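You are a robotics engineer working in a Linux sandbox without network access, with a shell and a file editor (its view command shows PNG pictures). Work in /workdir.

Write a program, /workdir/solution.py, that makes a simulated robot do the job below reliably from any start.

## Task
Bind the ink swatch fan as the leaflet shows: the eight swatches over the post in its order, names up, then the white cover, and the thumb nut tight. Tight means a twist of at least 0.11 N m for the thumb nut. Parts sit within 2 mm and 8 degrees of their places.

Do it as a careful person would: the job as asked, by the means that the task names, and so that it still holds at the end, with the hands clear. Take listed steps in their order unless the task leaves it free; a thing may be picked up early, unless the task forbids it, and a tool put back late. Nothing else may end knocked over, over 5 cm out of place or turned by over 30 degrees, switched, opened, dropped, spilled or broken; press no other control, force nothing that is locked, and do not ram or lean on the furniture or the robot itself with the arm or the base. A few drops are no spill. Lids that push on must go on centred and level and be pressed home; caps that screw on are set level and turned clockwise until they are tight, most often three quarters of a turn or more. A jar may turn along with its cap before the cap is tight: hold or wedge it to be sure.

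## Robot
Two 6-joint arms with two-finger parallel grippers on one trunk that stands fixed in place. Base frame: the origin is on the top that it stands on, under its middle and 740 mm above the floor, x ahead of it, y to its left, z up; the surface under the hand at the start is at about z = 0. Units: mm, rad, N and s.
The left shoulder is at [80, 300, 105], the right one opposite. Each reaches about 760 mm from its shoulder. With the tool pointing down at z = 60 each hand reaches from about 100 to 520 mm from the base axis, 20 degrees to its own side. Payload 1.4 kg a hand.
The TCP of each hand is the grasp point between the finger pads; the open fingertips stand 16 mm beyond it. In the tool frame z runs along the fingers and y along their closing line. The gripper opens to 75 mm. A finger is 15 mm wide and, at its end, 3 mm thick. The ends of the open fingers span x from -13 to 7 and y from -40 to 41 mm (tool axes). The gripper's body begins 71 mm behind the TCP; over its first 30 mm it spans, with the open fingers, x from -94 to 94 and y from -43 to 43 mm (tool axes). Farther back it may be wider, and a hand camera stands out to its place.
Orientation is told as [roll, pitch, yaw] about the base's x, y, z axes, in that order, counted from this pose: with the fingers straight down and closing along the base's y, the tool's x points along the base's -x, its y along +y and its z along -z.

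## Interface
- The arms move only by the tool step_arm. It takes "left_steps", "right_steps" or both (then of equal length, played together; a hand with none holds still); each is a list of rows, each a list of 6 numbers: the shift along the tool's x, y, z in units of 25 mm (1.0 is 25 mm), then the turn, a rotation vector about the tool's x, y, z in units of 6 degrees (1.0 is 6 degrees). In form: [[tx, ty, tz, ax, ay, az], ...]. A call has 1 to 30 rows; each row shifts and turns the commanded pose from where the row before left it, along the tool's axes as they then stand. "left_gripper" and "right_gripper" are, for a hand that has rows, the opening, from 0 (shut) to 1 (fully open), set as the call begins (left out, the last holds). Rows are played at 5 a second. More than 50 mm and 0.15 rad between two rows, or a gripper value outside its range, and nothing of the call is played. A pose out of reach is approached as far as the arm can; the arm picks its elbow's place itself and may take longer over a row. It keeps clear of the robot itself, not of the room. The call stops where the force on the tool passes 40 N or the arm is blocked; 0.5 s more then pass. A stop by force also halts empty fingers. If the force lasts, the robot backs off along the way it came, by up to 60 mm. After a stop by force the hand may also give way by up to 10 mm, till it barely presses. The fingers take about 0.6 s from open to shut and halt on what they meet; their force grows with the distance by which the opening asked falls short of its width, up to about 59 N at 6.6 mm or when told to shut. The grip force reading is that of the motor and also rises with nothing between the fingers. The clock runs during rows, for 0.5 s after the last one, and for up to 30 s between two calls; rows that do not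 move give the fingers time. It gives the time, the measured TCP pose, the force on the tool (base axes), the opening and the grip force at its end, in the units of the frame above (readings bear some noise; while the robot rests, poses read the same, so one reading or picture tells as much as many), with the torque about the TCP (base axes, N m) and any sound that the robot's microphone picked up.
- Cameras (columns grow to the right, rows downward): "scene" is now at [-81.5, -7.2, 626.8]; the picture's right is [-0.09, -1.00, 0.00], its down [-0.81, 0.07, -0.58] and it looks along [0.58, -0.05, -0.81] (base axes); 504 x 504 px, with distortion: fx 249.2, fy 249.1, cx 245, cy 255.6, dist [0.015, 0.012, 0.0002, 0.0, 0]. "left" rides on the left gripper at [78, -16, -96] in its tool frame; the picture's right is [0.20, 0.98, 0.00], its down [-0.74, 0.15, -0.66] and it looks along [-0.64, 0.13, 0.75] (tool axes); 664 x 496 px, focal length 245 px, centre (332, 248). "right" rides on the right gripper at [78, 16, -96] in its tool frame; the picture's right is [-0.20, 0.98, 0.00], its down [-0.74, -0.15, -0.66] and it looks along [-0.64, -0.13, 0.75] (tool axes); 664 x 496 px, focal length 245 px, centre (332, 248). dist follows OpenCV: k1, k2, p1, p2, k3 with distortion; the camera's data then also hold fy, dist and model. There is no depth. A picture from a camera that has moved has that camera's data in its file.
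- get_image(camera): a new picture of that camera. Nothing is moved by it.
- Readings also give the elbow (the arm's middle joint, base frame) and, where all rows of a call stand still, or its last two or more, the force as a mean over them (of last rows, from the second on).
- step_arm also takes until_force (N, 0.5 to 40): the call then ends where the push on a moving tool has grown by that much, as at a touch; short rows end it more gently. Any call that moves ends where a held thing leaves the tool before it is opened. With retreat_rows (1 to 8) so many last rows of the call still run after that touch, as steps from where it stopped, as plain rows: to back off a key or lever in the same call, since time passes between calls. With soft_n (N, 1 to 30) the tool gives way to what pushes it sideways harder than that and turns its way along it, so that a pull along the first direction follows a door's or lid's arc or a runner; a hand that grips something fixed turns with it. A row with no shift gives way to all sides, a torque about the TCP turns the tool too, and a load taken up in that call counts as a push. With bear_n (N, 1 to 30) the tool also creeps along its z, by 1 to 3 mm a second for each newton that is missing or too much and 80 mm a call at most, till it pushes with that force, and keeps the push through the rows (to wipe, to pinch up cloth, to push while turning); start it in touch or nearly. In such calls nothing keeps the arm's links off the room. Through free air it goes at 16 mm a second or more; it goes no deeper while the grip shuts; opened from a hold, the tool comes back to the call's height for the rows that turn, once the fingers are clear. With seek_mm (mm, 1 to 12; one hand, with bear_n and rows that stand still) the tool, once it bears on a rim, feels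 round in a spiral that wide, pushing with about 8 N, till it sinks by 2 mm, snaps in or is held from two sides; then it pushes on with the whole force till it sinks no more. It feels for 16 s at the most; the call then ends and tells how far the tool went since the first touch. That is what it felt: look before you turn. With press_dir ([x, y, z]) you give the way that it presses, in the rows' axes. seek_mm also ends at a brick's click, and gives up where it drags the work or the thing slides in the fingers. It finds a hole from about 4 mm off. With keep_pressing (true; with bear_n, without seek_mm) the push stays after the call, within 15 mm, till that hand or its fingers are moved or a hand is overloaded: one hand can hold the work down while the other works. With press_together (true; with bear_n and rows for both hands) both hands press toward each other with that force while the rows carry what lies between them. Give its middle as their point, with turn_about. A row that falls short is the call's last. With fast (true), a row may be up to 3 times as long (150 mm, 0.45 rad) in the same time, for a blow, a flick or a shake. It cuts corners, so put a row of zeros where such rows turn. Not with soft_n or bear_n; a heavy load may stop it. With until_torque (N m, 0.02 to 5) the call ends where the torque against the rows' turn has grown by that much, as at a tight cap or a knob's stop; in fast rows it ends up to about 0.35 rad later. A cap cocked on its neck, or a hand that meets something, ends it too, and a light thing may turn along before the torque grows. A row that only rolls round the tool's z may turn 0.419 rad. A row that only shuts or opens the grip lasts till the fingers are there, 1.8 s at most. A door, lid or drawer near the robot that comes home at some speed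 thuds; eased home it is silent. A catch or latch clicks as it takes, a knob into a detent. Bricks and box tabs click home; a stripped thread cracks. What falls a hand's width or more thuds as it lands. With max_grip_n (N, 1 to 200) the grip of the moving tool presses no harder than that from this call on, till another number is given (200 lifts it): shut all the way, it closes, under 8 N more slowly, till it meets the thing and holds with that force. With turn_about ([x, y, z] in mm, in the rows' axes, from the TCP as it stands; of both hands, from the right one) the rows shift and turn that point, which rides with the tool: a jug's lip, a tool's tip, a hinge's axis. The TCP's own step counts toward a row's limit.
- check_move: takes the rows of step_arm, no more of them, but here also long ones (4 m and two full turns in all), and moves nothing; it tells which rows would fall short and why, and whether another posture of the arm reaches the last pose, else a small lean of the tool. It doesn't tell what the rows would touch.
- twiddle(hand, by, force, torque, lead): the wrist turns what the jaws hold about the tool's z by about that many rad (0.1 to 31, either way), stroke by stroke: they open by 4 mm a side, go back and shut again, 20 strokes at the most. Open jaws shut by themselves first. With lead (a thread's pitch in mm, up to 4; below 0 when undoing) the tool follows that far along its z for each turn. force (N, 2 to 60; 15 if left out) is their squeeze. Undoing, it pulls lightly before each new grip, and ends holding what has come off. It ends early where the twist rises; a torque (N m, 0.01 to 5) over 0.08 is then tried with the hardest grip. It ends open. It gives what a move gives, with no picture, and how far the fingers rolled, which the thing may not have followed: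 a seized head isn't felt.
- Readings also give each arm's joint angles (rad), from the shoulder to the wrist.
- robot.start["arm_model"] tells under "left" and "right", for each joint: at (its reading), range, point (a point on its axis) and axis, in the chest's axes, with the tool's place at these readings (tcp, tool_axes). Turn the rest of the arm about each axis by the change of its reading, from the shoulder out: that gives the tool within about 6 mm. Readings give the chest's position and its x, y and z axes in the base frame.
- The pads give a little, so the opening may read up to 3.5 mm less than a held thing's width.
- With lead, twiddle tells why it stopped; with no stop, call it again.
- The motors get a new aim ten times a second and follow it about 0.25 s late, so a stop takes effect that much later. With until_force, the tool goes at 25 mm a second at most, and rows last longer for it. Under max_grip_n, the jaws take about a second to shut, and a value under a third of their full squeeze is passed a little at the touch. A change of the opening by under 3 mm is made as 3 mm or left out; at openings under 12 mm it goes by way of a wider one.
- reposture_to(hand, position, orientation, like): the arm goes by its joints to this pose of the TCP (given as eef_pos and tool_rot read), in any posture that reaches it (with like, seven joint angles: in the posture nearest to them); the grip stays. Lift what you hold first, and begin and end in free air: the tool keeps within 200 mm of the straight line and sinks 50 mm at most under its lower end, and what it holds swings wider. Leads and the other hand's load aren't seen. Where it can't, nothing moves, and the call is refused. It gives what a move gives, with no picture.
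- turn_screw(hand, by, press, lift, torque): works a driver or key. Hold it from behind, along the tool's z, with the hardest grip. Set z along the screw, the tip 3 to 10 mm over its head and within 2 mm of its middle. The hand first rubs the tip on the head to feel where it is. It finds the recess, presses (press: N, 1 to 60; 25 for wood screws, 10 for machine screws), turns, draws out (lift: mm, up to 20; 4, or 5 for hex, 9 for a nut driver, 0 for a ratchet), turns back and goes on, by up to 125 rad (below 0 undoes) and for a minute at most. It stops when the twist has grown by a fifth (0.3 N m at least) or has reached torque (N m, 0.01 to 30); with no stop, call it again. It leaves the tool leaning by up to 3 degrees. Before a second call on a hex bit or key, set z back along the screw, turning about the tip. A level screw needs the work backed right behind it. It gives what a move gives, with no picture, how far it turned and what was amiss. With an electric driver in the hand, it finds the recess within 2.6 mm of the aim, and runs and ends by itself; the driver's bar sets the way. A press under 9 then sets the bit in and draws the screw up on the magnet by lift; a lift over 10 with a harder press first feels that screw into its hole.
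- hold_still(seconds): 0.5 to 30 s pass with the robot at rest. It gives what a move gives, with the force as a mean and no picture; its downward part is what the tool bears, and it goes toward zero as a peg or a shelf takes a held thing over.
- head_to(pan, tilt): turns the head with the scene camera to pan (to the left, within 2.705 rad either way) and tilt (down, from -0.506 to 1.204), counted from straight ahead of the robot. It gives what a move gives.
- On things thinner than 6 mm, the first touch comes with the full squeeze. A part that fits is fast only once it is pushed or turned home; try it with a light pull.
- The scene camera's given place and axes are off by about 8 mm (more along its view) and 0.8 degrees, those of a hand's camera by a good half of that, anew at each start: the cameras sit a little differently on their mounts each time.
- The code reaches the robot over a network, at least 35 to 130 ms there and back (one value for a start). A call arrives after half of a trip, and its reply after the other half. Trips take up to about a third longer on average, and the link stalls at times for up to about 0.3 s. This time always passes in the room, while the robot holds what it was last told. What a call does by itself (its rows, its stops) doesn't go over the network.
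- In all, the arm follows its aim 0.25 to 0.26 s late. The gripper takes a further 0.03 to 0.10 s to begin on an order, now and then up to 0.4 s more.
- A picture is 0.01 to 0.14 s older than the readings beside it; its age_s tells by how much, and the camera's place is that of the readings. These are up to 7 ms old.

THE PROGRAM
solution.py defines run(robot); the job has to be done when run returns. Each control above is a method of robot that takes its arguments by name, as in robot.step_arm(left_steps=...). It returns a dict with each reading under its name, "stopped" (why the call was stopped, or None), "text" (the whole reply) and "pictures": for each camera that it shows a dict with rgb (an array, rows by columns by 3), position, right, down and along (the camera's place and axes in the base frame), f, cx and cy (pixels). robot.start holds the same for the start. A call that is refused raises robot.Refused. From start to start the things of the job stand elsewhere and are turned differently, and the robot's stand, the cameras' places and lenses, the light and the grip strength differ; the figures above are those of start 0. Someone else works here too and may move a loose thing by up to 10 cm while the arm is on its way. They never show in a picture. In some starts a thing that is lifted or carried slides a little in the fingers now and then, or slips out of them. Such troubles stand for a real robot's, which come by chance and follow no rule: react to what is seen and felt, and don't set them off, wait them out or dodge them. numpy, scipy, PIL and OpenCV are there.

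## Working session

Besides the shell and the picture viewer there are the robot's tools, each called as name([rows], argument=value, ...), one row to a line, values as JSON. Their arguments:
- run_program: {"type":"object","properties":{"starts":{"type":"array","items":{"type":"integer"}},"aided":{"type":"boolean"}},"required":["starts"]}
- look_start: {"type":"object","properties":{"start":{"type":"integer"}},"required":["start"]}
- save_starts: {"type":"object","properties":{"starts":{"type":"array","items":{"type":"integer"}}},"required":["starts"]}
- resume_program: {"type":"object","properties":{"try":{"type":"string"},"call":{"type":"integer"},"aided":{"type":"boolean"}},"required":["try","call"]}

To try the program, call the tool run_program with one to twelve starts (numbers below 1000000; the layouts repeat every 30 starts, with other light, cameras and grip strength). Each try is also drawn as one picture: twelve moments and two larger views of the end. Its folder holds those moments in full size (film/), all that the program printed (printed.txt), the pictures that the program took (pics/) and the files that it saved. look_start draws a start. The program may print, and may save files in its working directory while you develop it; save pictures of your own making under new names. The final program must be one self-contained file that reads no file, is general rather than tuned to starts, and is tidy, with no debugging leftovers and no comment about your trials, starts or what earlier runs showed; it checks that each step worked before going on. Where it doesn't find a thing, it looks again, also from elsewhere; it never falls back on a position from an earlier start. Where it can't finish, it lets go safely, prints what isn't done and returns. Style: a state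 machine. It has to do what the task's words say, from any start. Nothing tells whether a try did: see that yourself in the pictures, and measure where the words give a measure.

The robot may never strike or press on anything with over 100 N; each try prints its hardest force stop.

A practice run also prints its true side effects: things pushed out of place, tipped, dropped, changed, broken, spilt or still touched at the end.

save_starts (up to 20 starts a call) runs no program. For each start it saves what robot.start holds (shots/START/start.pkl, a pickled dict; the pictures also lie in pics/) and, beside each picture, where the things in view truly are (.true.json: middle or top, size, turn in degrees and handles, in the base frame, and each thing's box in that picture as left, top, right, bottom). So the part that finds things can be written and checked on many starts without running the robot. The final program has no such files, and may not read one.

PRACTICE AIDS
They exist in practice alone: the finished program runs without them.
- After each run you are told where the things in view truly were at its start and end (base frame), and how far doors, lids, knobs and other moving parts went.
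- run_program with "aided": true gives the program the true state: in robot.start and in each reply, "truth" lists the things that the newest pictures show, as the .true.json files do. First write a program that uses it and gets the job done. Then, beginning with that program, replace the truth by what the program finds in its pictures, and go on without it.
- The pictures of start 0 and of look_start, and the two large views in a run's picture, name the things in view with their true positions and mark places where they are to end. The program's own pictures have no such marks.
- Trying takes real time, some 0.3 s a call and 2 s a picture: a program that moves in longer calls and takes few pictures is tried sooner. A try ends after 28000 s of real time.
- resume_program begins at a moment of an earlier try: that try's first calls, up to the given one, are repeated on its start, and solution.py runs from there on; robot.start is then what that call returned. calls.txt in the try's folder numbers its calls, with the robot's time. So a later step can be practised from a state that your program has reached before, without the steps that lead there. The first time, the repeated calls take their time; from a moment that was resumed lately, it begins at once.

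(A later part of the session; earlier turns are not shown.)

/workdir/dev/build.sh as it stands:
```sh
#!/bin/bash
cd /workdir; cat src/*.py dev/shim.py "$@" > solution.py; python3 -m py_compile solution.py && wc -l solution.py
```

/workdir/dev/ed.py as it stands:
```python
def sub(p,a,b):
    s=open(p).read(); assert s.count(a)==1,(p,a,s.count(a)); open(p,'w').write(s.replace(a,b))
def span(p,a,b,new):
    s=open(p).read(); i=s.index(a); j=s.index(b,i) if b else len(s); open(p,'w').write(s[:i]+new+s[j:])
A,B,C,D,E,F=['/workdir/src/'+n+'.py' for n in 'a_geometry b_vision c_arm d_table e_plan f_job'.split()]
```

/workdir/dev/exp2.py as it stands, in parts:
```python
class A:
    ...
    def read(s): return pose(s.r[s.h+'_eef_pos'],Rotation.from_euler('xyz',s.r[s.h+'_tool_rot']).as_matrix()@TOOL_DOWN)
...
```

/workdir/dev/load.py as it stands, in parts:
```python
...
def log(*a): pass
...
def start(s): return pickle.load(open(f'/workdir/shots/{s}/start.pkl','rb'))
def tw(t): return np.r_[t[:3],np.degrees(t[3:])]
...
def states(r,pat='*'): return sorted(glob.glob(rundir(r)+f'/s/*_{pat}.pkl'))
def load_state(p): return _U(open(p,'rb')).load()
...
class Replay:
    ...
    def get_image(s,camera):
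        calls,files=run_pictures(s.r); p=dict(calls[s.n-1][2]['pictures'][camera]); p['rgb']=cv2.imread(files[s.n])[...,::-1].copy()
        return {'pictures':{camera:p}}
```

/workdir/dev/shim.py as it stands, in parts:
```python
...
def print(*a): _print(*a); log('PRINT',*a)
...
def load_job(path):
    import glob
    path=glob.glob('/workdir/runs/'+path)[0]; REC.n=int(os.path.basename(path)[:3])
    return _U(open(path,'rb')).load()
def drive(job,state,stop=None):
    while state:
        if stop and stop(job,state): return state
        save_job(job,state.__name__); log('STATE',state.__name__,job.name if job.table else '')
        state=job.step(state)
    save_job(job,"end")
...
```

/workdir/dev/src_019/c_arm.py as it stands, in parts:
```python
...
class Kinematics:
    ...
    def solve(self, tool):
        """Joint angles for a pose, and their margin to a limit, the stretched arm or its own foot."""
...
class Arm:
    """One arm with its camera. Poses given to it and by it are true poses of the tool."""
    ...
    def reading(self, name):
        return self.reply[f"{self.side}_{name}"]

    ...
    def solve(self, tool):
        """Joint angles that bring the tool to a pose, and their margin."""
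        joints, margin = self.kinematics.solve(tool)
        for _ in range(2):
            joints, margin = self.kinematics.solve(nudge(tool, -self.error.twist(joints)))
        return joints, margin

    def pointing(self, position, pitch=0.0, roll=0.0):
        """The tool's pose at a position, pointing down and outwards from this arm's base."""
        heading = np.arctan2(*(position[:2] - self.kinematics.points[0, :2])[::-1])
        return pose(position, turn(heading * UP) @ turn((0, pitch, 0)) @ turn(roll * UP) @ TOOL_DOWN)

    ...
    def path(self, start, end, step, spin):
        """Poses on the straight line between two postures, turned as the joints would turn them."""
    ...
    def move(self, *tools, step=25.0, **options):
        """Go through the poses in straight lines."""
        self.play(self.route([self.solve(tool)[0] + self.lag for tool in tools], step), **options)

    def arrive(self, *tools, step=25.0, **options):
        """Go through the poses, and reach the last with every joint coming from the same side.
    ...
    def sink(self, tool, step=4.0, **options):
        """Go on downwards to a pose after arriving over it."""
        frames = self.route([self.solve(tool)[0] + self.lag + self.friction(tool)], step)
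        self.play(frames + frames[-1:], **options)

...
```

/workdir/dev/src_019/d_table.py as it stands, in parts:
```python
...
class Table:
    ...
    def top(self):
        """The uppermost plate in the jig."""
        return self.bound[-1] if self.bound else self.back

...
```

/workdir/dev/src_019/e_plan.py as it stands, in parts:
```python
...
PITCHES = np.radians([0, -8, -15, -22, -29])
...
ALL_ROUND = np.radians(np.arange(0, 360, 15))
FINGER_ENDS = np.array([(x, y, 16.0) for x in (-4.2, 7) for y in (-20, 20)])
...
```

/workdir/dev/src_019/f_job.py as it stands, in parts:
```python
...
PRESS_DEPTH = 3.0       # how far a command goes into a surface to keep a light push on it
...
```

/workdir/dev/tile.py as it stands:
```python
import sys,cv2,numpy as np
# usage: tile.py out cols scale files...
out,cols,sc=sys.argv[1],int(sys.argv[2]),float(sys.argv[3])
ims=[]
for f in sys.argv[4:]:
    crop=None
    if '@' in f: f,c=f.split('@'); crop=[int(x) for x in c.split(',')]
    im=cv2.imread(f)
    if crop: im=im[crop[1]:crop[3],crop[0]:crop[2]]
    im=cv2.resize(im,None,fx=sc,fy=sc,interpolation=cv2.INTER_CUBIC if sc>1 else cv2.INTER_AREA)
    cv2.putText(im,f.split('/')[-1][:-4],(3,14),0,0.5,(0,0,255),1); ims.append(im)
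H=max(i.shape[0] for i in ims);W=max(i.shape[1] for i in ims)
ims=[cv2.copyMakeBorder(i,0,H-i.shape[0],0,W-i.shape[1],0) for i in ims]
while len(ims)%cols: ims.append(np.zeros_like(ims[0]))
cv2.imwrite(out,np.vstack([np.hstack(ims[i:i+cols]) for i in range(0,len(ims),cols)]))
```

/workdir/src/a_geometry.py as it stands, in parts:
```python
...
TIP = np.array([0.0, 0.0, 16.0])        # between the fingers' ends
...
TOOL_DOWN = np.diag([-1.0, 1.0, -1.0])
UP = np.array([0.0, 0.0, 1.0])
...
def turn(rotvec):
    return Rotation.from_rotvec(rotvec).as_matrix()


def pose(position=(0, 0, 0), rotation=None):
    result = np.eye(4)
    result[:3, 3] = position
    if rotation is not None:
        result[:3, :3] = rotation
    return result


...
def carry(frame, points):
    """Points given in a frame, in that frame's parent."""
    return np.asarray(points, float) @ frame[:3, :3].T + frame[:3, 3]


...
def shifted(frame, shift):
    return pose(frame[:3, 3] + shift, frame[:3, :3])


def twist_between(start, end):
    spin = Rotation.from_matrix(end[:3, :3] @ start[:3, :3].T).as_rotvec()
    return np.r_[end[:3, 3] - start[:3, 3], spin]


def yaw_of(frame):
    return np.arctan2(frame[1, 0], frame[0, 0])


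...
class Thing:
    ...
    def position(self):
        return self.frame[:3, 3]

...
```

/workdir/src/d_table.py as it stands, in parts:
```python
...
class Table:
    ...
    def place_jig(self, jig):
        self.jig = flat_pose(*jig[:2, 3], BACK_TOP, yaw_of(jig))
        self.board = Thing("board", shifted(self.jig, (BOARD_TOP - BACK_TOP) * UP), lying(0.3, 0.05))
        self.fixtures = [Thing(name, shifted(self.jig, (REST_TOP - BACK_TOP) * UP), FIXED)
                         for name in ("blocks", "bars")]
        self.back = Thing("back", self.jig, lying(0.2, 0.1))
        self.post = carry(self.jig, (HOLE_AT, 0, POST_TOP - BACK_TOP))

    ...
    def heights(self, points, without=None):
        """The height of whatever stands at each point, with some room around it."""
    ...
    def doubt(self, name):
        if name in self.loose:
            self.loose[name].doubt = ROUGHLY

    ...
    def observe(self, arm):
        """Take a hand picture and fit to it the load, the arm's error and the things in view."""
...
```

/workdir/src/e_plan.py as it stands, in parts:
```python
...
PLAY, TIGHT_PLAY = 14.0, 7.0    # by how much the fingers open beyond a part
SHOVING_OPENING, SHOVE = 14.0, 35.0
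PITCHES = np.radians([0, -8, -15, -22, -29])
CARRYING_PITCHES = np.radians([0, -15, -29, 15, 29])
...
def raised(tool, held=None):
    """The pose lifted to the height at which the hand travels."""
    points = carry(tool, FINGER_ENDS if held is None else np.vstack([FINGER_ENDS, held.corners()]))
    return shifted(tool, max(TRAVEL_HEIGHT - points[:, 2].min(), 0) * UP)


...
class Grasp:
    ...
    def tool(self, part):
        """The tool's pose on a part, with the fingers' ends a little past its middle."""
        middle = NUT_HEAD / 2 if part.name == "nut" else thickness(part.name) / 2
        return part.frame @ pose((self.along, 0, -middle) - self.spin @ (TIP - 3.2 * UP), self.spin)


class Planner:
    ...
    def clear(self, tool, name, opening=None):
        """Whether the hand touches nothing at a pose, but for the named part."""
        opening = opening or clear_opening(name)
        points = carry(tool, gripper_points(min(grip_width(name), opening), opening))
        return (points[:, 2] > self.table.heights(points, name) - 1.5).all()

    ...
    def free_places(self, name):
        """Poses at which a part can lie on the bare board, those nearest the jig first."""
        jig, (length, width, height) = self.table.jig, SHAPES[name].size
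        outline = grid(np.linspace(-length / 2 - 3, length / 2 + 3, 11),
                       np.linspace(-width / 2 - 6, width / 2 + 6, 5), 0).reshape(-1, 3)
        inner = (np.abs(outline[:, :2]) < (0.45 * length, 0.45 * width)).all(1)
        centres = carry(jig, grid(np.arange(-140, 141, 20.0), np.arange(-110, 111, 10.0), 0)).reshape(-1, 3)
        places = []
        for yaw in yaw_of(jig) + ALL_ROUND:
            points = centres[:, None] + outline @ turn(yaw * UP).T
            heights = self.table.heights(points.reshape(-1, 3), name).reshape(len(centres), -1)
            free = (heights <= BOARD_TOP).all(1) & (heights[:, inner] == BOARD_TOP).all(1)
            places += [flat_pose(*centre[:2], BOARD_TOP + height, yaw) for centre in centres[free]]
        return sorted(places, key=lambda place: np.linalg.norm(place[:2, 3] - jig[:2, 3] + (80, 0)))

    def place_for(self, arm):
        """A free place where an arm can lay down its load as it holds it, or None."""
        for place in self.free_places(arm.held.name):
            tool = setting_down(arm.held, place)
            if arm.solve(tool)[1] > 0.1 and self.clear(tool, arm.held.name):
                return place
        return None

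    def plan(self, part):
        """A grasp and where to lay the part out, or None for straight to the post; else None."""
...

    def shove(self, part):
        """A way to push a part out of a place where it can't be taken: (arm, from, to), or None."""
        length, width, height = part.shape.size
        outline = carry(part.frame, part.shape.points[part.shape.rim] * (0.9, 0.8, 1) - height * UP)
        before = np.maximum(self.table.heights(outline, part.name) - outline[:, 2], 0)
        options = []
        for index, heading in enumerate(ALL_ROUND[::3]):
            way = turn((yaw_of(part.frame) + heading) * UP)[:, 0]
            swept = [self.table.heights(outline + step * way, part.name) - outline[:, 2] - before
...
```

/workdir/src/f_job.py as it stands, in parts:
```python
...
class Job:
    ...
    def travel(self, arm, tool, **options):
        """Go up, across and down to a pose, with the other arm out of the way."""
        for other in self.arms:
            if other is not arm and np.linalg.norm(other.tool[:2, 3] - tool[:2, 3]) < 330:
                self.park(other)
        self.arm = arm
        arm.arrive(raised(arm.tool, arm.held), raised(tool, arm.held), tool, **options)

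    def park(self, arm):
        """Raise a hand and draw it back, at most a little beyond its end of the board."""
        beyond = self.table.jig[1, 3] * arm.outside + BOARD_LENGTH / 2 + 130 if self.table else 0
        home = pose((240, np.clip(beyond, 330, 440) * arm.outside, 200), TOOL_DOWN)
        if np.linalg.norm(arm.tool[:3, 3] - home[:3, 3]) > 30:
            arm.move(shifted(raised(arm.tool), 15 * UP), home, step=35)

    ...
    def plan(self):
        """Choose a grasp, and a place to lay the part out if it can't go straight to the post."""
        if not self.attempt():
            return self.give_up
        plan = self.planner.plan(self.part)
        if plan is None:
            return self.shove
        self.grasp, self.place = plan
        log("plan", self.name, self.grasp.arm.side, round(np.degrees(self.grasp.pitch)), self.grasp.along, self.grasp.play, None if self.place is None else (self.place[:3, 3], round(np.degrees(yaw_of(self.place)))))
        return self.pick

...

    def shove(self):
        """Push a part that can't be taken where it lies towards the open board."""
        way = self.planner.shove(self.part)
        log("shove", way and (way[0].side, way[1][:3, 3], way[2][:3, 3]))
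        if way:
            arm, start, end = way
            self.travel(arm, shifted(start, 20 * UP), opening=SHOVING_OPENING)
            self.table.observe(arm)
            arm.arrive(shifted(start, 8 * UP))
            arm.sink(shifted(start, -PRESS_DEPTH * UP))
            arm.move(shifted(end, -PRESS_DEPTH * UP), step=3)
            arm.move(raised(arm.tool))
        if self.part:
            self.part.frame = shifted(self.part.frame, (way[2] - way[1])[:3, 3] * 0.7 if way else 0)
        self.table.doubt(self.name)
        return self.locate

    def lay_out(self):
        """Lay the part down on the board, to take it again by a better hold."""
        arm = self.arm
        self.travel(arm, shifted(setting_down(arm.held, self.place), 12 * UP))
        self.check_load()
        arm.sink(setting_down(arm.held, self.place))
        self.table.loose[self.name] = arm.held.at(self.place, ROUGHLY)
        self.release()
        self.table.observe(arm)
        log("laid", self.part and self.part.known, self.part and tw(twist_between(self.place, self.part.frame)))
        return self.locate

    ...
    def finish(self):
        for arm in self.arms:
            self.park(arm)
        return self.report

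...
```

```bash
cd /workdir && cat > dev/x6.py <<'EOF'
exec(open('/workdir/dev/load.py').read())
j=load_state(states('019_start9','plan')[-1]); j.table.place_jig(j.table.jig)
p=j.part
print(p.position, np.degrees(yaw_of(p.frame)), j.table.jig[:3,3])
t=time.time(); r=j.planner.plan(p); print(time.time()-t, r and (r[0].key, r[1]))
for k in range(4):
    t=time.time(); r=j.planner.shove(p); print(time.time()-t, r and (r[0].side, r[1][:3,3], r[2][:3,3]))
j=load_state(states('019_start0','give_up')[-1]); j.table.place_jig(j.table.jig)
t=time.time(); print(j.planner.place_for(j.arm), time.time()-t)
for s in range(0,30,3):
    st=start(s)
    class R: start=st
    for side in('left','right'):
        a=Arm(R,side)
        print(s,side,[round(a.solve(pose((240,y*a.outside,200),TOOL_DOWN))[1],2) for y in (330,380,440)])
EOF
python3 dev/x6.py
```

```text
[280.39 -15.72  12.  ] 89.00598353882594 [327.17 -46.28  19.5 ]
0.6970233917236328 (('left', 3.141592653589793, np.float64(0.0), 49, 14.0), array([[  0.5 ,  -0.87,   0.  , 247.17],
       [  0.87,   0.5 ,   0.  , -46.72],
       [  0.  ,   0.  ,   1.  ,  12.  ],
       [  0.  ,   0.  ,   0.  ,   1.  ]]))
0.0693368911743164 None
0.06995391845703125 None
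0.06879019737243652 None
0.0684041976928711 None
[[  0.01  -1.     0.   237.1 ]
 [  1.     0.01   0.   -85.4 ]
 [  0.     0.     1.    13.  ]
 [  0.     0.     0.     1.  ]] 0.33587074279785156
0 left [np.float64(-0.09), np.float64(-0.09), np.float64(-0.08)]
0 right [np.float64(-0.09), np.float64(-0.08), np.float64(-0.08)]
3 left [np.float64(-0.09), np.float64(-0.09), np.float64(-0.08)]
3 right [np.float64(-0.09), np.float64(-0.09), np.float64(-0.08)]
6 left [np.float64(-0.09), np.float64(-0.09), np.float64(-0.08)]
6 right [np.float64(-0.09), np.float64(-0.09), np.float64(-0.08)]
9 left [np.float64(-0.09), np.float64(-0.09), np.float64(-0.08)]
9 right [np.float64(-0.09), np.float64(-0.09), np.float64(-0.08)]
12 left [np.float64(-0.09), np.float64(-0.09), np.float64(-0.08)]
12 right [np.float64(-0.09), np.float64(-0.09), np.float64(-0.08)]
15 left [np.float64(-0.09), np.float64(-0.09), np.float64(-0.08)]
15 right [np.float64(-0.09), np.float64(-0.09), np.float64(-0.08)]
18 left [np.float64(-0.09), np.float64(-0.09), np.float64(-0.08)]
18 right [np.float64(-0.09), np.float64(-0.09), np.float64(-0.08)]
21 left [np.float64(-0.09), np.float64(-0.09), np.float64(-0.08)]
21 right [np.float64(-0.09), np.float64(-0.09), np.float64(-0.08)]
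24 left [np.float64(-0.09), np.float64(-0.09), np.float64(-0.08)]
24 right [np.float64(-0.09), np.float64(-0.09), np.float64(-0.08)]
27 left [np.float64(-0.09), np.float64(-0.09), np.float64(-0.08)]
27 right [np.float64(-0.09), np.float64(-0.09), np.float64(-0.08)]
```

```bash
cd /workdir && grep -n -A8 "def park" dev/src_019/f_job.py; cat > dev/x6.py <<'EOF'
exec(open('/workdir/dev/load.py').read())
st=start(0)
class R: start=st
a=Arm(R,'left')
print(a.kinematics.limits)
for z in (120,140,160,180,200):
  for x in (200,220,240,260,280):
    print(z,x,[ (round(float(a.solve(pose((x,y,z),TOOL_DOWN))[1]),2), round(float(a.solve(a.pointing(np.array([x,y,z]),-0.25))[1]),2)) for y in (330,380,440)], a.solve(pose((x,380,z),TOOL_DOWN))[0])
EOF
python3 dev/x6.py; grep -n -i "leant" -r runs/019_start16/*.txt | head -3; cat shots/16/pics/000_scene.true.json | head -60
```

```text
61:    def park(self, arm):
62-        home = pose((230, 440 * arm.outside, 140), TOOL_DOWN)
63-        if np.linalg.norm(arm.tool[:3, 3] - home[:3, 3]) > 30:
64-            arm.move(shifted(raised(arm.tool), 15 * UP), home, step=35)
65-
66-    def look_at(self, point, variant=0):
67-        """Look at a point on the table with a hand camera; other variants look from elsewhere."""
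68-        arm, tool = self.planner.lookout(point, variant)
69-        self.travel(arm, tool, opening=FULL_OPENING)
[[-2.58  3.02]
 [-1.54  2.06]
 [ 0.03  3.05]
 [-1.54  1.54]
 [ 0.03  3.11]
 [-2.06  2.06]]
120 200 [(-0.13, -0.3), (0.09, -0.18), (0.23, 0.07)] [-0.41 -0.27  2.08  1.34  1.57 -0.41]
120 220 [(-0.01, -0.17), (0.18, -0.06), (0.24, 0.16)] [-0.37 -0.2   2.03  1.32  1.57 -0.37]
120 240 [(0.12, -0.04), (0.23, 0.06), (0.24, 0.27)] [-0.34 -0.13  1.97  1.3   1.57 -0.34]
120 260 [(0.23, 0.1), (0.24, 0.18), (0.24, 0.38)] [-0.32 -0.06  1.9   1.3   1.57 -0.32]
120 280 [(0.24, 0.23), (0.24, 0.31), (0.23, 0.47)] [-0.29  0.01  1.83  1.3   1.57 -0.29]
140 200 [(-0.13, -0.3), (0.09, -0.18), (0.15, 0.07)] [-0.41 -0.27  2.    1.41  1.57 -0.41]
140 220 [(-0.01, -0.17), (0.14, -0.06), (0.16, 0.16)] [-0.37 -0.2   1.95  1.4   1.57 -0.37]
140 240 [(0.12, -0.04), (0.15, 0.06), (0.16, 0.27)] [-0.34 -0.13  1.89  1.38  1.57 -0.34]
140 260 [(0.16, 0.1), (0.16, 0.18), (0.16, 0.38)] [-0.32 -0.06  1.82  1.38  1.57 -0.32]
140 280 [(0.16, 0.23), (0.16, 0.31), (0.16, 0.39)] [-0.29  0.01  1.75  1.38  1.57 -0.29]
160 200 [(-0.13, -0.3), (0.04, -0.18), (0.07, 0.07)] [-0.41 -0.26  1.91  1.49  1.57 -0.41]
160 220 [(-0.01, -0.17), (0.06, -0.06), (0.08, 0.16)] [-0.37 -0.19  1.86  1.47  1.57 -0.37]
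160 240 [(0.07, -0.04), (0.07, 0.06), (0.08, 0.27)] [-0.34 -0.12  1.8   1.46  1.57 -0.34]
160 260 [(0.08, 0.1), (0.08, 0.18), (0.08, 0.3)] [-0.32 -0.05  1.74  1.46  1.57 -0.32]
160 280 [(0.08, 0.23), (0.08, 0.3), (0.07, 0.31)] [-0.29  0.02  1.67  1.45  1.57 -0.29]
180 200 [(-0.13, -0.3), (-0.03, -0.18), (-0.01, 0.07)] [-0.41 -0.25  1.82  1.57  1.57 -0.41]
180 220 [(-0.03, -0.17), (-0.02, -0.06), (-0.0, 0.16)] [-0.37 -0.18  1.77  1.55  1.57 -0.37]
180 240 [(-0.01, -0.04), (-0.01, 0.06), (0.0, 0.21)] [-0.34 -0.11  1.71  1.54  1.57 -0.34]
180 260 [(-0.0, 0.1), (-0.0, 0.18), (-0.0, 0.23)] [-0.32 -0.04  1.64  1.54  1.57 -0.32]
180 280 [(0.0, 0.21), (0.0, 0.22), (-0.01, 0.23)] [-0.29  0.03  1.57  1.54  1.57 -0.29]
200 200 [(-0.13, -0.3), (-0.11, -0.18), (-0.09, 0.07)] [-0.41 -0.23  1.72  1.64  1.57 -0.41]
200 220 [(-0.1, -0.17), (-0.09, -0.06), (-0.08, 0.12)] [-0.37 -0.16  1.67  1.63  1.57 -0.37]
200 240 [(-0.09, -0.04), (-0.09, 0.06), (-0.08, 0.14)] [-0.34 -0.09  1.61  1.62  1.57 -0.34]
200 260 [(-0.08, 0.1), (-0.08, 0.13), (-0.08, 0.15)] [-0.32 -0.02  1.54  1.62  1.57 -0.32]
200 280 [(-0.08, 0.13), (-0.08, 0.14), (-0.09, 0.15)] [-0.29  0.05  1.47  1.62  1.57 -0.29]
{"time_s": 0.0, "things": [{"name": "red swatch", "centre": [302.0, 235.0, 20.0], "size": [120.0, 38.0, 2.0], "yaw": 0.0, "tilt": 0, "foot_top_z": [19.0, 21.0], "box": [195, 248, 212, 275]}, {"name": "orange swatch", "centre": [438.0, 235.0, 20.0], "size": [120.0, 38.0, 2.0], "yaw": -180.0, "tilt": 0, "foot_top_z": [19.0, 21.0], "box": [205, 225, 221, 246]}, {"name": "yellow swatch", "centre": [438.0, -85.0, 20.0], "size": [120.0, 38.0, 2.0], "yaw": 0.0, "tilt": 0, "foot_top_z": [19.0, 21.0], "box": [283, 233, 293, 257]}, {"name": "green swatch", "centre": [302.0, 375.0, 20.0], "size": [120.0, 38.0, 2.0], "yaw": 0.0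, "tilt": 0, "foot_top_z": [19.0, 21.0], "box": [160, 244, 180, 270]}, {"name": "blue swatch", "centre": [302.0, -15.0, 20.0], "size": [120.0, 38.0, 2.0], "yaw": -180.0, "tilt": 0, "foot_top_z": [19.0, 21.0], "box": [262, 256, 274, 285]}, {"name": "purple swatch", "centre": [438.0, 375.0, 20.0], "size": [120.0, 38.0, 2.0], "yaw": -180.0, "tilt": 0, "foot_top_z": [19.0, 21.0], "box": [173, 221, 191, 242]}, {"name": "brown swatch", "centre": [438.0, -15.0, 20.0], "size": [120.0, 38.0, 2.0], "yaw": 0.0, "tilt": 0, "foot_top_z": [19.0, 21.0], "box": [265, 232, 277, 254]}, {"name": "grey swatch", "centre": [302.0, 305.0, 20.0], "size": [120.0, 38.0, 2.0], "yaw": -180.0, "tilt": 0, "foot_top_z": [19.0, 21.0], "box": [177, 246, 196, 272]}, {"name": "fan front cover", "centre": [438.0, 305.0, 21.0], "size": [120.0, 38.0, 3.0], "yaw": 0.0, "tilt": 0, "foot_top_z": [19.0, 22.0], "box": [189, 222, 205, 244]}, {"name": "thumb nut", "centre": [349.0, -176.0, 17.0], "size": [24.0, 24.0, 13.0], "yaw": -17.0, "tilt": 0, "foot_top_z": [10.0, 23.0], "box": [308, 263, 315, 269]}, {"name": "fan back cover", "centre": [370.0, 110.0, 32.0], "size": [120.0, 38.0, 32.0], "yaw": -90.0, "tilt": 0, "foot_top_z": [16.0, 48.0], "box": [224, 245, 254, 257]}, {"name": "beige project board", "centre": [370.0, 110.0, 23.0], "size": [620.0, 280.0, 45.0], "yaw": -90.0, "tilt": 0, "foot_top_z": [0.0, 45.0], "box": [159, 221, 319, 298]}, {"name": "leaflet", "centre": [633.0, 79.0, 133.0], "size": [420.0, 193.0, 265.0], "yaw": -92.0, "tilt": 0, "foot_top_z": [0.0, 265.0], "box": [208, 145, 316, 232]}]}
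```

```bash
cd /workdir && cat > dev/x6.py <<'EOF'
exec(open('/workdir/dev/load.py').read())
j=load_state(states('019_start9','plan')[-1]); j.table.place_jig(j.table.jig)
part=j.part; self=j.planner
length, width, height = part.shape.size
outline = carry(part.frame, part.shape.points[part.shape.rim] * (0.9, 0.8, 1) - height * UP)
before = np.maximum(self.table.heights(outline, part.name) - outline[:, 2], 0)
for index, heading in enumerate(ALL_ROUND[::3]):
    way = turn((yaw_of(part.frame) + heading) * UP)[:, 0]
    swept = [self.table.heights(outline + step * way, part.name) - outline[:, 2] - before for step in np.linspace(0, SHOVE, 8)]
    print(index, way, np.max(swept,1))
    if np.max(swept) > 1: continue
    back = np.array([np.cos(heading), np.sin(heading), 0])
    rear = carry(part.frame, -back / np.abs(back[:2] / (length / 2, width / 2)).max() - height * UP)
    for arm, side, pitch in itertools.product(self.arms, (0, np.pi), PITCHES[::2]):
        spin = turn((yaw_of(part.frame) + heading + side) * UP) @ turn((0, pitch, 0)) @ TOOL_DOWN
        start, end = (pose(rear + step * way - spin @ TIP, spin) for step in (-14, SHOVE - 6))
        start, end = (shifted(tool, (rear[2] - carry(tool, FINGER_ENDS)[:, 2].min()) * UP) for tool in (start, end))
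        margin = min(arm.solve(tool)[1] for tool in (raised(start), start, end))
        print('   ',arm.side,round(side),round(pitch,2),round(margin,2),[int(self.clear(shifted(start, share * (end - start)[:3, 3]), part.name, SHOVING_OPENING)) for share in np.linspace(0, 1, 8)])
print({n:t.position for n,t in j.table.loose.items()})
EOF
python3 dev/x6.py
```

```text
0 [0.02 1.   0.  ] [0.  0.  0.  0.  0.  0.  9.2 9.2]
1 [-0.69  0.72  0.  ] [0. 0. 0. 0. 0. 0. 0. 0.]
    left 0 0.0 -0.89 [0, 0, 0, 0, 0, 1, 1, 1]
    left 0 -0.26 -0.91 [0, 0, 0, 0, 0, 1, 1, 1]
    left 0 -0.51 -0.94 [0, 0, 0, 0, 0, 0, 1, 1]
    left 3 0.0 0.14 [0, 0, 0, 0, 0, 0, 1, 1]
    left 3 -0.26 0.44 [0, 0, 0, 0, 1, 1, 1, 1]
    left 3 -0.51 0.62 [0, 0, 0, 0, 1, 1, 1, 1]
    right 0 0.0 0.3 [0, 0, 0, 0, 0, 1, 1, 1]
    right 0 -0.26 0.29 [0, 0, 0, 0, 0, 1, 1, 1]
    right 0 -0.51 0.24 [0, 0, 0, 0, 0, 0, 1, 1]
    right 3 0.0 0.31 [0, 0, 0, 0, 0, 0, 1, 1]
    right 3 -0.26 0.26 [0, 0, 0, 0, 1, 1, 1, 1]
    right 3 -0.51 0.13 [0, 0, 0, 0, 1, 1, 1, 1]
2 [-1.    0.02  0.  ] [0. 0. 0. 0. 0. 0. 0. 0.]
    left 0 0.0 -0.08 [0, 0, 0, 1, 1, 1, 1, 1]
    left 0 -0.26 -0.19 [0, 0, 0, 0, 1, 1, 1, 1]
    left 0 -0.51 -0.33 [0, 0, 0, 0, 1, 1, 1, 1]
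    left 3 0.0 0.25 [0, 0, 0, 0, 0, 1, 1, 1]
    left 3 -0.26 0.47 [0, 0, 0, 1, 1, 1, 1, 1]
    left 3 -0.51 0.58 [0, 0, 0, 1, 1, 1, 1, 1]
    right 0 0.0 -0.1 [0, 0, 0, 1, 1, 1, 1, 1]
    right 0 -0.26 -0.22 [0, 0, 0, 0, 1, 1, 1, 1]
    right 0 -0.51 -0.35 [0, 0, 0, 0, 1, 1, 1, 1]
    right 3 0.0 0.21 [0, 0, 0, 0, 0, 1, 1, 1]
    right 3 -0.26 0.44 [0, 0, 0, 1, 1, 1, 1, 1]
    right 3 -0.51 0.6 [0, 0, 0, 1, 1, 1, 1, 1]
3 [-0.72 -0.69  0.  ] [ 0.  0.  0.  0.  0. 13. 13. 13.]
4 [-0.02 -1.    0.  ] [ 0.  0.  0. 13. 13. 13. 13. 13.]
5 [ 0.69 -0.72  0.  ] [ 0.   0.   9.2 35.  35.  35.  17.5 38. ]
6 [ 1.   -0.02  0.  ] [ 0.   9.2 17.5 17.5 17.5 38.  38.  38. ]
7 [0.72 0.69 0.  ] [ 0.   0.   9.2 17.5 17.5 17.5 17.5 38. ]
{'purple': array([393.65, 219.59,  21.2 ]), 'brown': array([ 396.01, -170.8 ,   21.2 ]), 'nut': array([277.69, -99.16,  23.  ]), 'grey': array([257.75, 148.77,  21.2 ]), 'cover': array([393.79, 149.33,  22.2 ]), 'blue': array([280.39, -15.72,  12.  ])}
```

```bash
cd /workdir && cat > dev/x7.py <<'EOF'
exec(open('dev/ed.py').read())
span(E,'    def shove(self, part):',None,'''    def drag(self, part):
        """A way to drag a part by its top out of a place where it can't be taken: (arm, from, to), or None."""
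        outline = carry(part.frame, part.shape.points[part.shape.rim] * (0.9, 0.8, 1) - part.shape.size[2] * UP)
        before = np.maximum(self.table.heights(outline, part.name), outline[:, 2])
        options = []
        for index, heading in enumerate(ALL_ROUND[::2]):
            shift = DRAG * turn((yaw_of(part.frame) + heading) * UP)[:, 0]
            shares = np.linspace(0, 1, 8)
            if any((self.table.heights(outline + share * shift, part.name) > before + 1).any() for share in shares):
                continue
            inwards = -np.linalg.norm((part.position + shift - self.table.jig[:3, 3])[:2] - OPEN_BOARD) / 500
            for arm, pitch, roll in itertools.product(self.arms, PITCHES[::2], (0, 0.9, -0.9)):
                start = arm.pointing(part.position, pitch, roll) @ pose(-TIP)
                start = shifted(start, (part.position[2] - carry(start, FINGER_ENDS)[:, 2].min()) * UP)
                end = shifted(start, shift)
                margin = min(arm.solve(tool)[1] for tool in (raised(start), start, end))
                if margin > 0.05 and all(self.clear(shifted(start, share * shift), part.name, DRAGGING_OPENING)
                                         for share in shares):
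                    score = min(margin, 0.2) + 0.2 * pitch + inwards - 0.1 * self.setbacks[part.name, index]
                    options.append((score, index, arm, start, end))
        if not options:
            return None
        _, index, *choice = max(options, key=lambda option: option[0])
        self.setbacks[part.name, index] += 1
        return choice
''')
sub(E,'SHOVING_OPENING, SHOVE = 14.0, 35.0\n','DRAGGING_OPENING, DRAG = 12.0, 35.0\nOPEN_BOARD = np.array([-80.0, 0.0])     # the free place before the jig, counted from it\n')
sub(E,'place[:2, 3] - jig[:2, 3] + (80, 0)','place[:2, 3] - jig[:2, 3] - OPEN_BOARD')
span(F,'    def shove(self):','    def lay_out(self):','''    def drag(self):
        """Drag a part that can't be taken where it lies towards the open board, with a light push on its top."""
        way = self.planner.drag(self.part)
        log("drag", way and (way[0].side, way[1][:3, 3], way[2][:3, 3]))
        if way:
            arm, start, end = way
            self.travel(arm, shifted(start, 20 * UP), opening=DRAGGING_OPENING)
            if self.name in self.table.observe(arm).seen:
                arm.arrive(shifted(start, 8 * UP))
                arm.sink(shifted(start, -2 * PRESS_DEPTH * UP))
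                arm.move(shifted(end, -2 * PRESS_DEPTH * UP), step=3)
                log("dragged", arm.tool[:3, 3] - end[:3, 3], arm.reading("ft_force"))
                self.part.frame = shifted(self.part.frame, (arm.tool - start)[:3, 3] * (1, 1, 0))
            arm.move(raised(arm.tool))
        self.table.doubt(self.name)
        return self.locate

''')
sub(F,'return self.shove','return self.drag')
span(F,'''        home = pose((240''','''        if np.linalg.norm(arm.tool[:3, 3] - home''','''        home = arm.pointing(np.array([280, np.clip(beyond, 330, 440) * arm.outside, 200]), PITCHES[2])
''')
EOF
python3 dev/x7.py
cat > dev/x6.py <<'EOF'
exec(open('/workdir/dev/load.py').read())
j=load_state(states('019_start9','plan')[-1]); j.table.place_jig(j.table.jig)
p=j.part
for k in range(4):
    t=time.time(); r=j.planner.drag(p); print(time.time()-t, r and (r[0].side, r[1][:3,3], r[2][:3,3]))
for a in j.arms: print([a.solve(a.pointing(np.array([280,y*a.outside,200]),PITCHES[2]))[1] for y in (330,380,440)])
EOF
python3 dev/x6.py; ls runs/019_start9/s | sed -n '60,100p' | tr '\n' ' '
cat > dev/e_drag.py <<'EOF'
def experiment(robot):
    job=load_job('019_start9/s/188_plan.pkl'); job.table.place_jig(job.table.jig)
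    drive(job,job.drag,lambda j,s: len(j.table.bound)>4)
    job.finish()
    robot.get_image(camera='scene')
EOF
dev/build.sh dev/e_drag.py
```

```text
0.5140118598937988 ('left', array([280.39, -15.72,  28.  ]), array([249.78, -32.69,  28.  ]))
0.5329413414001465 ('left', array([280.39, -15.72,  28.  ]), array([245.39, -15.11,  28.  ]))
0.5189673900604248 ('left', array([280.39, -15.72,  28.  ]), array([250.39,   2.31,  28.  ]))
0.5106706619262695 ('left', array([280.39, -15.72,  28.  ]), array([263.42,  14.89,  28.  ]))
[np.float64(0.1553663713432054), np.float64(0.16906510585791068), np.float64(0.188247645331316)]
[np.float64(0.11052468354677991), np.float64(0.11917234101642382), np.float64(0.13282229485537833)]
197_plan.pkl 199_locate.pkl 199_plan.pkl 201_locate.pkl 201_plan.pkl 203_locate.pkl 203_plan.pkl 205_give_up.pkl 205_plan.pkl 206_finish.pkl 207_end.pkl 207_report.pkl 1928 solution.py
```

```bash
cd /workdir && ls runs/019_start9/s | tr '\n' ' '; grep -c . solution.py; grep -n "def drag" solution.py
```

```text
000_survey.pkl 004_calibrate.pkl 013_locate.pkl 013_pick.pkl 013_plan.pkl 021_thread.pkl 026_lower.pkl 030_confirm.pkl 031_locate.pkl 031_pick.pkl 031_plan.pkl 041_lay_out.pkl 047_locate.pkl 047_pick.pkl 047_plan.pkl 056_thread.pkl 061_lower.pkl 065_confirm.pkl 066_locate.pkl 066_pick.pkl 066_plan.pkl 075_lay_out.pkl 081_locate.pkl 081_pick.pkl 081_plan.pkl 091_thread.pkl 101_lower.pkl 105_confirm.pkl 106_locate.pkl 106_pick.pkl 106_plan.pkl 114_lay_out.pkl 121_locate.pkl 121_pick.pkl 121_plan.pkl 129_thread.pkl 140_lower.pkl 144_confirm.pkl 145_locate.pkl 145_pick.pkl 145_plan.pkl 154_lay_out.pkl 160_locate.pkl 160_pick.pkl 160_plan.pkl 174_thread.pkl 175_recover.pkl 178_confirm.pkl 184_search.pkl 186_locate.pkl 188_locate.pkl 188_plan.pkl 191_locate.pkl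 191_plan.pkl 193_locate.pkl 193_plan.pkl 195_locate.pkl 195_plan.pkl 197_locate.pkl 197_plan.pkl 199_locate.pkl 199_plan.pkl 201_locate.pkl 201_plan.pkl 203_locate.pkl 203_plan.pkl 205_give_up.pkl 205_plan.pkl 206_finish.pkl 207_end.pkl 207_report.pkl 1615
1443:    def drag(self, part):
1657:    def drag(self):
```

resume_program(try="019_start9", call=188)

```text
start 9: the program ran to its end; ended at 425 s after 43 calls; force stops 0; side effects: none; picture: runs/020_start9/film.png
truly, at the start (base frame, mm): red swatch middle [252.0, 85.0, 20.0], turned 0.0 degrees; orange swatch middle [388.0, 85.0, 20.0], turned -180.0 degrees; yellow swatch middle [388.0, -235.0, 20.0], turned 0.0 degrees; green swatch middle [252.0, 225.0, 20.0], turned 0.0 degrees; blue swatch middle [252.0, -165.0, 20.0], turned -180.0 degrees; purple swatch middle [388.0, 225.0, 20.0], turned -180.0 degrees; brown swatch middle [388.0, -165.0, 20.0], turned 0.0 degrees; grey swatch middle [252.0, 155.0, 20.0], turned -180.0 degrees; fan front cover middle [388.0, 155.0, 21.0], turned 0.0 degrees; thumb nut middle [255.0, -83.0, 17.0], turned 175.0 degrees; fan back cover middle [320.0, -40.0, 32.0], turned -90.0 degrees; beige project board middle [320.0, -40.0, 23.0], turned -90.0 degrees; leaflet middle [585.0, -38.0, 133.0], turned -91.0 degrees; green t-shirt middle [521.0, 648.0, 34.0], its own corners (two of the hem, then the upper outer ends) [[489.0, 637.0, 13.0], [515.0, 630.0, 5.0], [579.0, 562.0, 5.0], [494.0, 748.0, 6.0]], the middle of its top edge [565.0, 665.0, 6.0], 21% lying open; shirt basket middle [520.0, 650.0, 43.0], turned -90.0 degrees
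truly, at the end (base frame, mm): red swatch middle [320.0, -40.0, 21.0], turned -90.0 degrees; orange swatch middle [319.0, -40.0, 23.0], turned -90.0 degrees; yellow swatch middle [319.0, -39.0, 25.0], turned -90.0 degrees; green swatch middle [320.0, -40.0, 27.0], turned -90.0 degrees; blue swatch middle [320.0, -39.0, 29.0], turned -90.0 degrees; purple swatch middle [388.0, 225.0, 20.0], turned 180.0 degrees; brown swatch middle [388.0, -165.0, 20.0], turned 0.0 degrees; grey swatch middle [252.0, 155.0, 20.0], turned 180.0 degrees; fan front cover middle [388.0, 155.0, 21.0], turned 0.0 degrees; thumb nut middle [270.0, -93.0, 17.0], turned 130.0 degrees; folded red t-shirt middle [95.0, 655.0, 31.0], turned -89.0 degrees; folded red t-shirt middle [105.0, 659.0, 10.0], turned -91.0 degrees; green t-shirt middle [521.0, 648.0, 34.0], its own corners (two of the hem, then the upper outer ends) [[489.0, 637.0, 13.0], [515.0, 630.0, 5.0], [579.0, 562.0, 5.0], [494.0, 748.0, 6.0]], the middle of its top edge [565.0, 665.0, 6.0], 21% lying open; shirt basket middle [520.0, 650.0, 43.0], turned -90.0 degrees; fan back cover middle [320.0, -40.0, 32.0], turned -90.0 degrees; beige project board middle [320.0, -40.0, 23.0], turned -90.0 degrees
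pick: the hand doesn't get to the blue part
real 148 cpu 8
```

```bash
cd /workdir && cat runs/020_start9/log.txt | cut -c1-220
```

```text
[188 0s] STATE drag blue
[188 0s] drag ('left', array([280.66, -15.87,  28.  ]), array([250.08, -32.91,  28.  ]))
[190 350s] refit nut 32 43 0.74 True [-4.4 11.2  9.2  0.   0.   0.2]
[190 350s]    see l [ 1.   0.2  0.5  0.2 -0.   0. ] n2 [422 472] boa71/71 blo44/51 bar87/105 gre45/55 nut34/44 gre14/14 cov39/40 blu88/92  {'blue': (True, 0.97)}
[193 358s] dragged [13.43  5.09  2.38] [0.9, 1.4, 3.3]
[194 359s] STATE locate blue
[197 368s] refit nut 59 62 0.95 True [  4.4 -11.   -9.2  -0.    0.   -3.1]
[197 368s] refit blue 93 100 0.93 True [ 6.9  6.4  0.   0.  -0.   0.1]
[197 368s]    see r [-0.5 -0.1 -0.6 -0.  -0.   0. ] n2 [616 697] boa87/91 blo61/64 bar91/106 gre96/105 pur33/33 bro87/88 nut14/62 gre38/39 cov109/109  {'brown': (True, 1.11), 'blue': (True, 0.86)}
[197 368s] STATE plan blue
[197 368s] plan blue left -8 40.0 14.0 None
[197 368s] STATE pick blue
[200 379s]    see l [-0.   0.5  0.9  0.2  0.  -0. ] n2 [362 403] boa53/53 blo47/58 bar64/77 gre41/43 nut52/62 blu105/110  {'blue': (True, 0.65)}
[202 382s]    see l [ 0.7  0.2  0.   0.1 -0.1 -0.1] n2 [335 381] boa50/50 blo39/51 bar59/73 gre33/36 nut50/62 blu104/109  {'blue': (True, 0.91)}
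[204 384s]    see l [ 0.1 -0.  -0.3 -0.   0.  -0. ] n2 [258 290] boa42/42 blo28/35 bar56/69 gre17/17 nut13/17 blu102/110  {'blue': (True, 0.81)}
[206 387s]    see l [-0.1  0.1  0.8  0.  -0.1  0. ] n2 [336 381] boa51/51 blo39/52 bar60/71 gre32/37 nut52/62 blu102/108  {'blue': (True, 1.03)}
[208 390s]    see l [ 0.1 -0.1 -0.1  0.   0.  -0.1] n2 [331 381] boa51/51 blo40/52 bar57/71 gre29/35 nut51/62 blu103/110  {'blue': (True, 0.85)}
[209 392s] PRINT pick: the hand doesn't get to the blue part
[209 392s] STATE recover blue
[211 395s] STATE locate blue
[211 395s] STATE plan blue
[211 395s] plan blue left -8 40.0 14.0 None
[211 395s] STATE pick blue
[213 397s]    see l [-0.3 -0.2 -0.4 -0.   0.   0.1] n2 [326 378] boa47/47 blo41/55 bar58/73 gre26/31 nut51/62 blu103/110  {'blue': (True, 0.9)}
[215 400s]    see l [ 0.5  0.3  0.1 -0.   0.  -0.1] n2 [266 307] boa43/43 blo28/39 bar51/69 gre20/20 nut19/26 blu105/110  {'blue': (True, 0.84)}
[217 404s] grip 1 37.3 22.8 [-0.4 -0.2  2.3  0.1 -0.1  0.3]
[219 406s]    see l [-1.1 -0.4 -0.8  0.1 -0.  -0.1] n2 [226 262] boa57/57 blo48/60 bar63/76 gre29/40 nut29/29 (107, 110, True, 1.0) 
[219 406s] in hand [-39.41  -0.01  22.47]
[219 406s] STATE thread blue
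[221 409s]    see l [-0.1  0.   1.3 -0.1 -0.1  0.1] n2 [266 307] boa87/87 blo53/62 bar67/87 gre29/36 bro20/20 nut10/15 (107, 110, True, 1.0) 
[224 414s]    see l [ 0.1 -0.2  0.1 -0.   0.  -0.1] n2 [231 275] boa81/81 blo50/62 bar54/77 gre13/14 bro33/41 (95, 110, False, 1.0) 
[224 414s] touch [-0.31 -0.07 -6.04] aim [0. 0. 0.] 0.2 [0.5, -0.6, 1.1] [-39.66   0.02  22.79]
[224 414s] STATE lower blue
[226 417s]    see l [ 0.2  0.1 -0.1  0.   0.1 -0. ] n2 [197 235] boa73/73 blo56/76 bar54/72 gre0/0 bro14/14 (88, 110, False, 1.0) 
[226 417s] lowered [0.04 0.49] [-0.1  0.5 -0.  -0.5  0.  -0.1] [0.9, -0.6, 2.6]
[228 420s] STATE confirm blue
[229 420s]    see l [-1.1 -0.9 -0.   0.1 -0.1 -0.2] n2 [313 398] boa73/73 blo68/93 bar37/61 gre74/110 bro61/61  
[229 420s] accept 94 110 1.0 True [-0.2   0.09  0.  ] [-0.   -0.    0.05]
[229 420s] bound [-0.2  0.1 10.   0.   0.   0.1]
```

```bash
cd /workdir && cat dev/t_calls.py; python3 dev/t_calls.py 020_start9 189 219; cat > dev/x6.py <<'EOF'
exec(open('/workdir/dev/load.py').read())
for p in states('020_start9'):
    j=load_state(p); a=j.arms[0]; print(os.path.basename(p), a.lag*1000, tw(twist_between(a.read_pose,a.command)))
EOF
python3 dev/x6.py
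```

```text
exec(open('/workdir/dev/load.py').read())
r,a,b=sys.argv[1],int(sys.argv[2]),int(sys.argv[3])
s,calls,fix=pickle.load(open(rundir(r)+'/log.pkl','rb'))
for n in range(a,b+1):
    name,kw,rep=calls[n-1]
    if name=='get_image': print(n,'image'); continue
    side='left' if 'left_steps' in kw else 'right'
    print(n,side,len(kw.get(side+'_steps',[])),{k:v for k,v in kw.items() if 'steps' not in k},'pos',rep[side+'_eef_pos'],'rot',rep[side+'_tool_rot'],'F',rep[side+'_ft_force'],'T',rep[side+'_torque'],'w',rep[side+'_width'],rep[side+'_grasp_force'],'elbow',rep[side+'_elbow'],'q',rep[side+'_joint angles'] if len(sys.argv)>4 else '',rep['stopped'] or '')
188_drag.pkl [-1.37 -8.94  1.34 -0.25 -5.2  -7.62] [-1.34  0.02  4.08 -0.79 -0.61 -0.12]
194_locate.pkl [ -3.94   0.39 -11.36   8.09  -4.8   -4.81] [ 1.17 -1.69  8.07 -0.68 -0.65 -0.1 ]
197_pick.pkl [ -3.94   0.39 -11.36   8.09  -4.8   -4.81] [-0.35 -0.77  0.23 -0.23  0.13  0.06]
197_plan.pkl [ -3.94   0.39 -11.36   8.09  -4.8   -4.81] [-0.35 -0.77  0.23 -0.23  0.13  0.06]
209_recover.pkl [ 0.87  7.28  1.23  1.46 -6.42 -2.41] [-3.92  1.04 -7.95  1.08  0.67  0.03]
211_locate.pkl [ 0.87  7.28  1.23  1.46 -6.42 -2.41] [-1.28 -2.38  6.8  -0.99 -0.34 -0.32]
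211_pick.pkl [ 0.87  7.28  1.23  1.46 -6.42 -2.41] [-1.28 -2.38  6.8  -0.99 -0.34 -0.32]
211_plan.pkl [ 0.87  7.28  1.23  1.46 -6.42 -2.41] [-1.28 -2.38  6.8  -0.99 -0.34 -0.32]
219_thread.pkl [ 0.31 -2.61 -9.79  7.97 -2.18 -3.72] [-0.23 -2.32  7.55 -1.06 -0.71 -0.03]
224_lower.pkl [ -0.85  -2.44 -11.78  10.32  -2.13  -6.31] [-1.15 -0.36 -4.57  0.75  0.14 -0.21]
228_confirm.pkl [ -0.85  -2.44 -11.78  10.32  -2.13  -6.31] [-0.6  -1.06  8.31 -0.67 -0.63 -0.02]Traceback (most recent call last):
  File "/workdir/dev/t_calls.py", line 5, in <module>
    name,kw,rep=calls[n-1]
                ~~~~~^^^^^
IndexError: list index out of range
```

```bash
cd /workdir && python3 dev/t_calls.py 020_start9 10 31 | cut -c1-200; python3 dev/tile.py view/t.png 2 0.5 runs/020_start9/o/202.jpg runs/020_start9/o/204.jpg runs/020_start9/o/206.jpg runs/020_start9/o/208.jpg
```

```text
10 right 16 {} pos [268.8, -424.7, 200.0] rot [0.014, -0.237, -0.597] F [-1.6, 3.5, -4.2] T [-0.03, -0.01, -0.07] w 75.0 0.1 elbow [50.8, -294.0, 367.0] q  
11 left 28 {'left_gripper': 0.6933333333333334} pos [260.4, 18.6, 50.7] rot [0.004, -0.186, -1.569] F [0.6, 0.2, 0.7] T [0.02, 0.04, -0.03] w 52.0 0.0 elbow [116.0, 217.9, 356.9] q  
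12 image
13 left 7 {} pos [260.9, 15.6, 39.2] rot [0.021, -0.192, -1.566] F [1.2, -1.8, 5.4] T [0.04, -0.04, 0.01] w 52.0 0.0 elbow [115.9, 215.9, 356.0] q  
14 image
15 left 7 {} pos [257.2, 18.0, 30.7] rot [0.002, -0.181, -1.564] F [1.1, -0.3, 2.2] T [0.0, -0.01, -0.03] w 52.0 0.1 elbow [118.0, 213.2, 355.0] q  
16 image
17 left 8 {} pos [261.2, 13.8, 39.1] rot [0.019, -0.197, -1.572] F [-0.5, 0.5, 6.1] T [0.07, -0.12, -0.02] w 51.9 0.2 elbow [116.8, 215.1, 356.0] q  
18 image
19 left 7 {} pos [260.8, 14.8, 39.2] rot [0.018, -0.197, -1.572] F [0.9, -2.4, 7.9] T [0.07, -0.11, -0.02] w 51.9 0.0 elbow [115.8, 216.0, 356.1] q  
20 image
21 left 7 {} pos [257.7, 18.6, 30.4] rot [0.0, -0.183, -1.566] F [0.0, -0.4, 4.0] T [0.08, -0.01, -0.05] w 52.0 0.1 elbow [118.0, 213.9, 355.0] q  
22 left 3 {'left_gripper': 0.6933333333333334} pos [257.7, 18.6, 30.4] rot [0.0, -0.183, -1.566] F [0.1, 0.0, 3.7] T [0.05, -0.04, -0.04] w 52.0 0.1 elbow [118.0, 213.9, 355.0] q  
23 left 3 {} pos [257.2, 21.7, 71.7] rot [-0.016, -0.16, -1.562] F [0.0, 0.0, -1.8] T [-0.05, -0.04, 0.0] w 52.0 0.0 elbow [115.0, 218.9, 357.1] q  
24 left 9 {'left_gripper': 0.6933333333333334} pos [256.5, 18.3, 44.0] rot [-0.007, -0.179, -1.569] F [1.3, 0.6, 1.9] T [-0.01, 0.01, -0.02] w 52.0 0.1 elbow [115.9, 215.1, 355.8] q  
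25 image
26 left 7 {} pos [258.1, 17.8, 32.3] rot [0.005, -0.181, -1.56] F [0.7, 1.3, 0.3] T [0.02, 0.06, -0.06] w 52.0 0.0 elbow [118.0, 213.0, 355.1] q  
27 image
28 left 3 {} pos [258.9, 16.8, 30.3] rot [0.007, -0.185, -1.564] F [-0.7, 1.7, 4.3] T [0.0, 0.12, -0.01] w 52.0 0.1 elbow [118.0, 213.0, 355.1] q  
29 left 5 {'max_grip_n': 25.0, 'left_gripper': 0.0} pos [258.1, 16.5, 30.6] rot [0.007, -0.185, -1.562] F [1.6, -1.6, 5.1] T [0.1, 0.23, -0.04] w 37.3 22.8 elbow [118.0, 213.0, 355.1] q  
30 left 4 {} pos [258.6, 18.0, 51.4] rot [-0.004, -0.171, -1.564] F [-0.9, 0.6, -3.2] T [-0.03, -0.03, -0.03] w 37.3 22.6 elbow [117.2, 215.1, 356.1] q  
31 image
```

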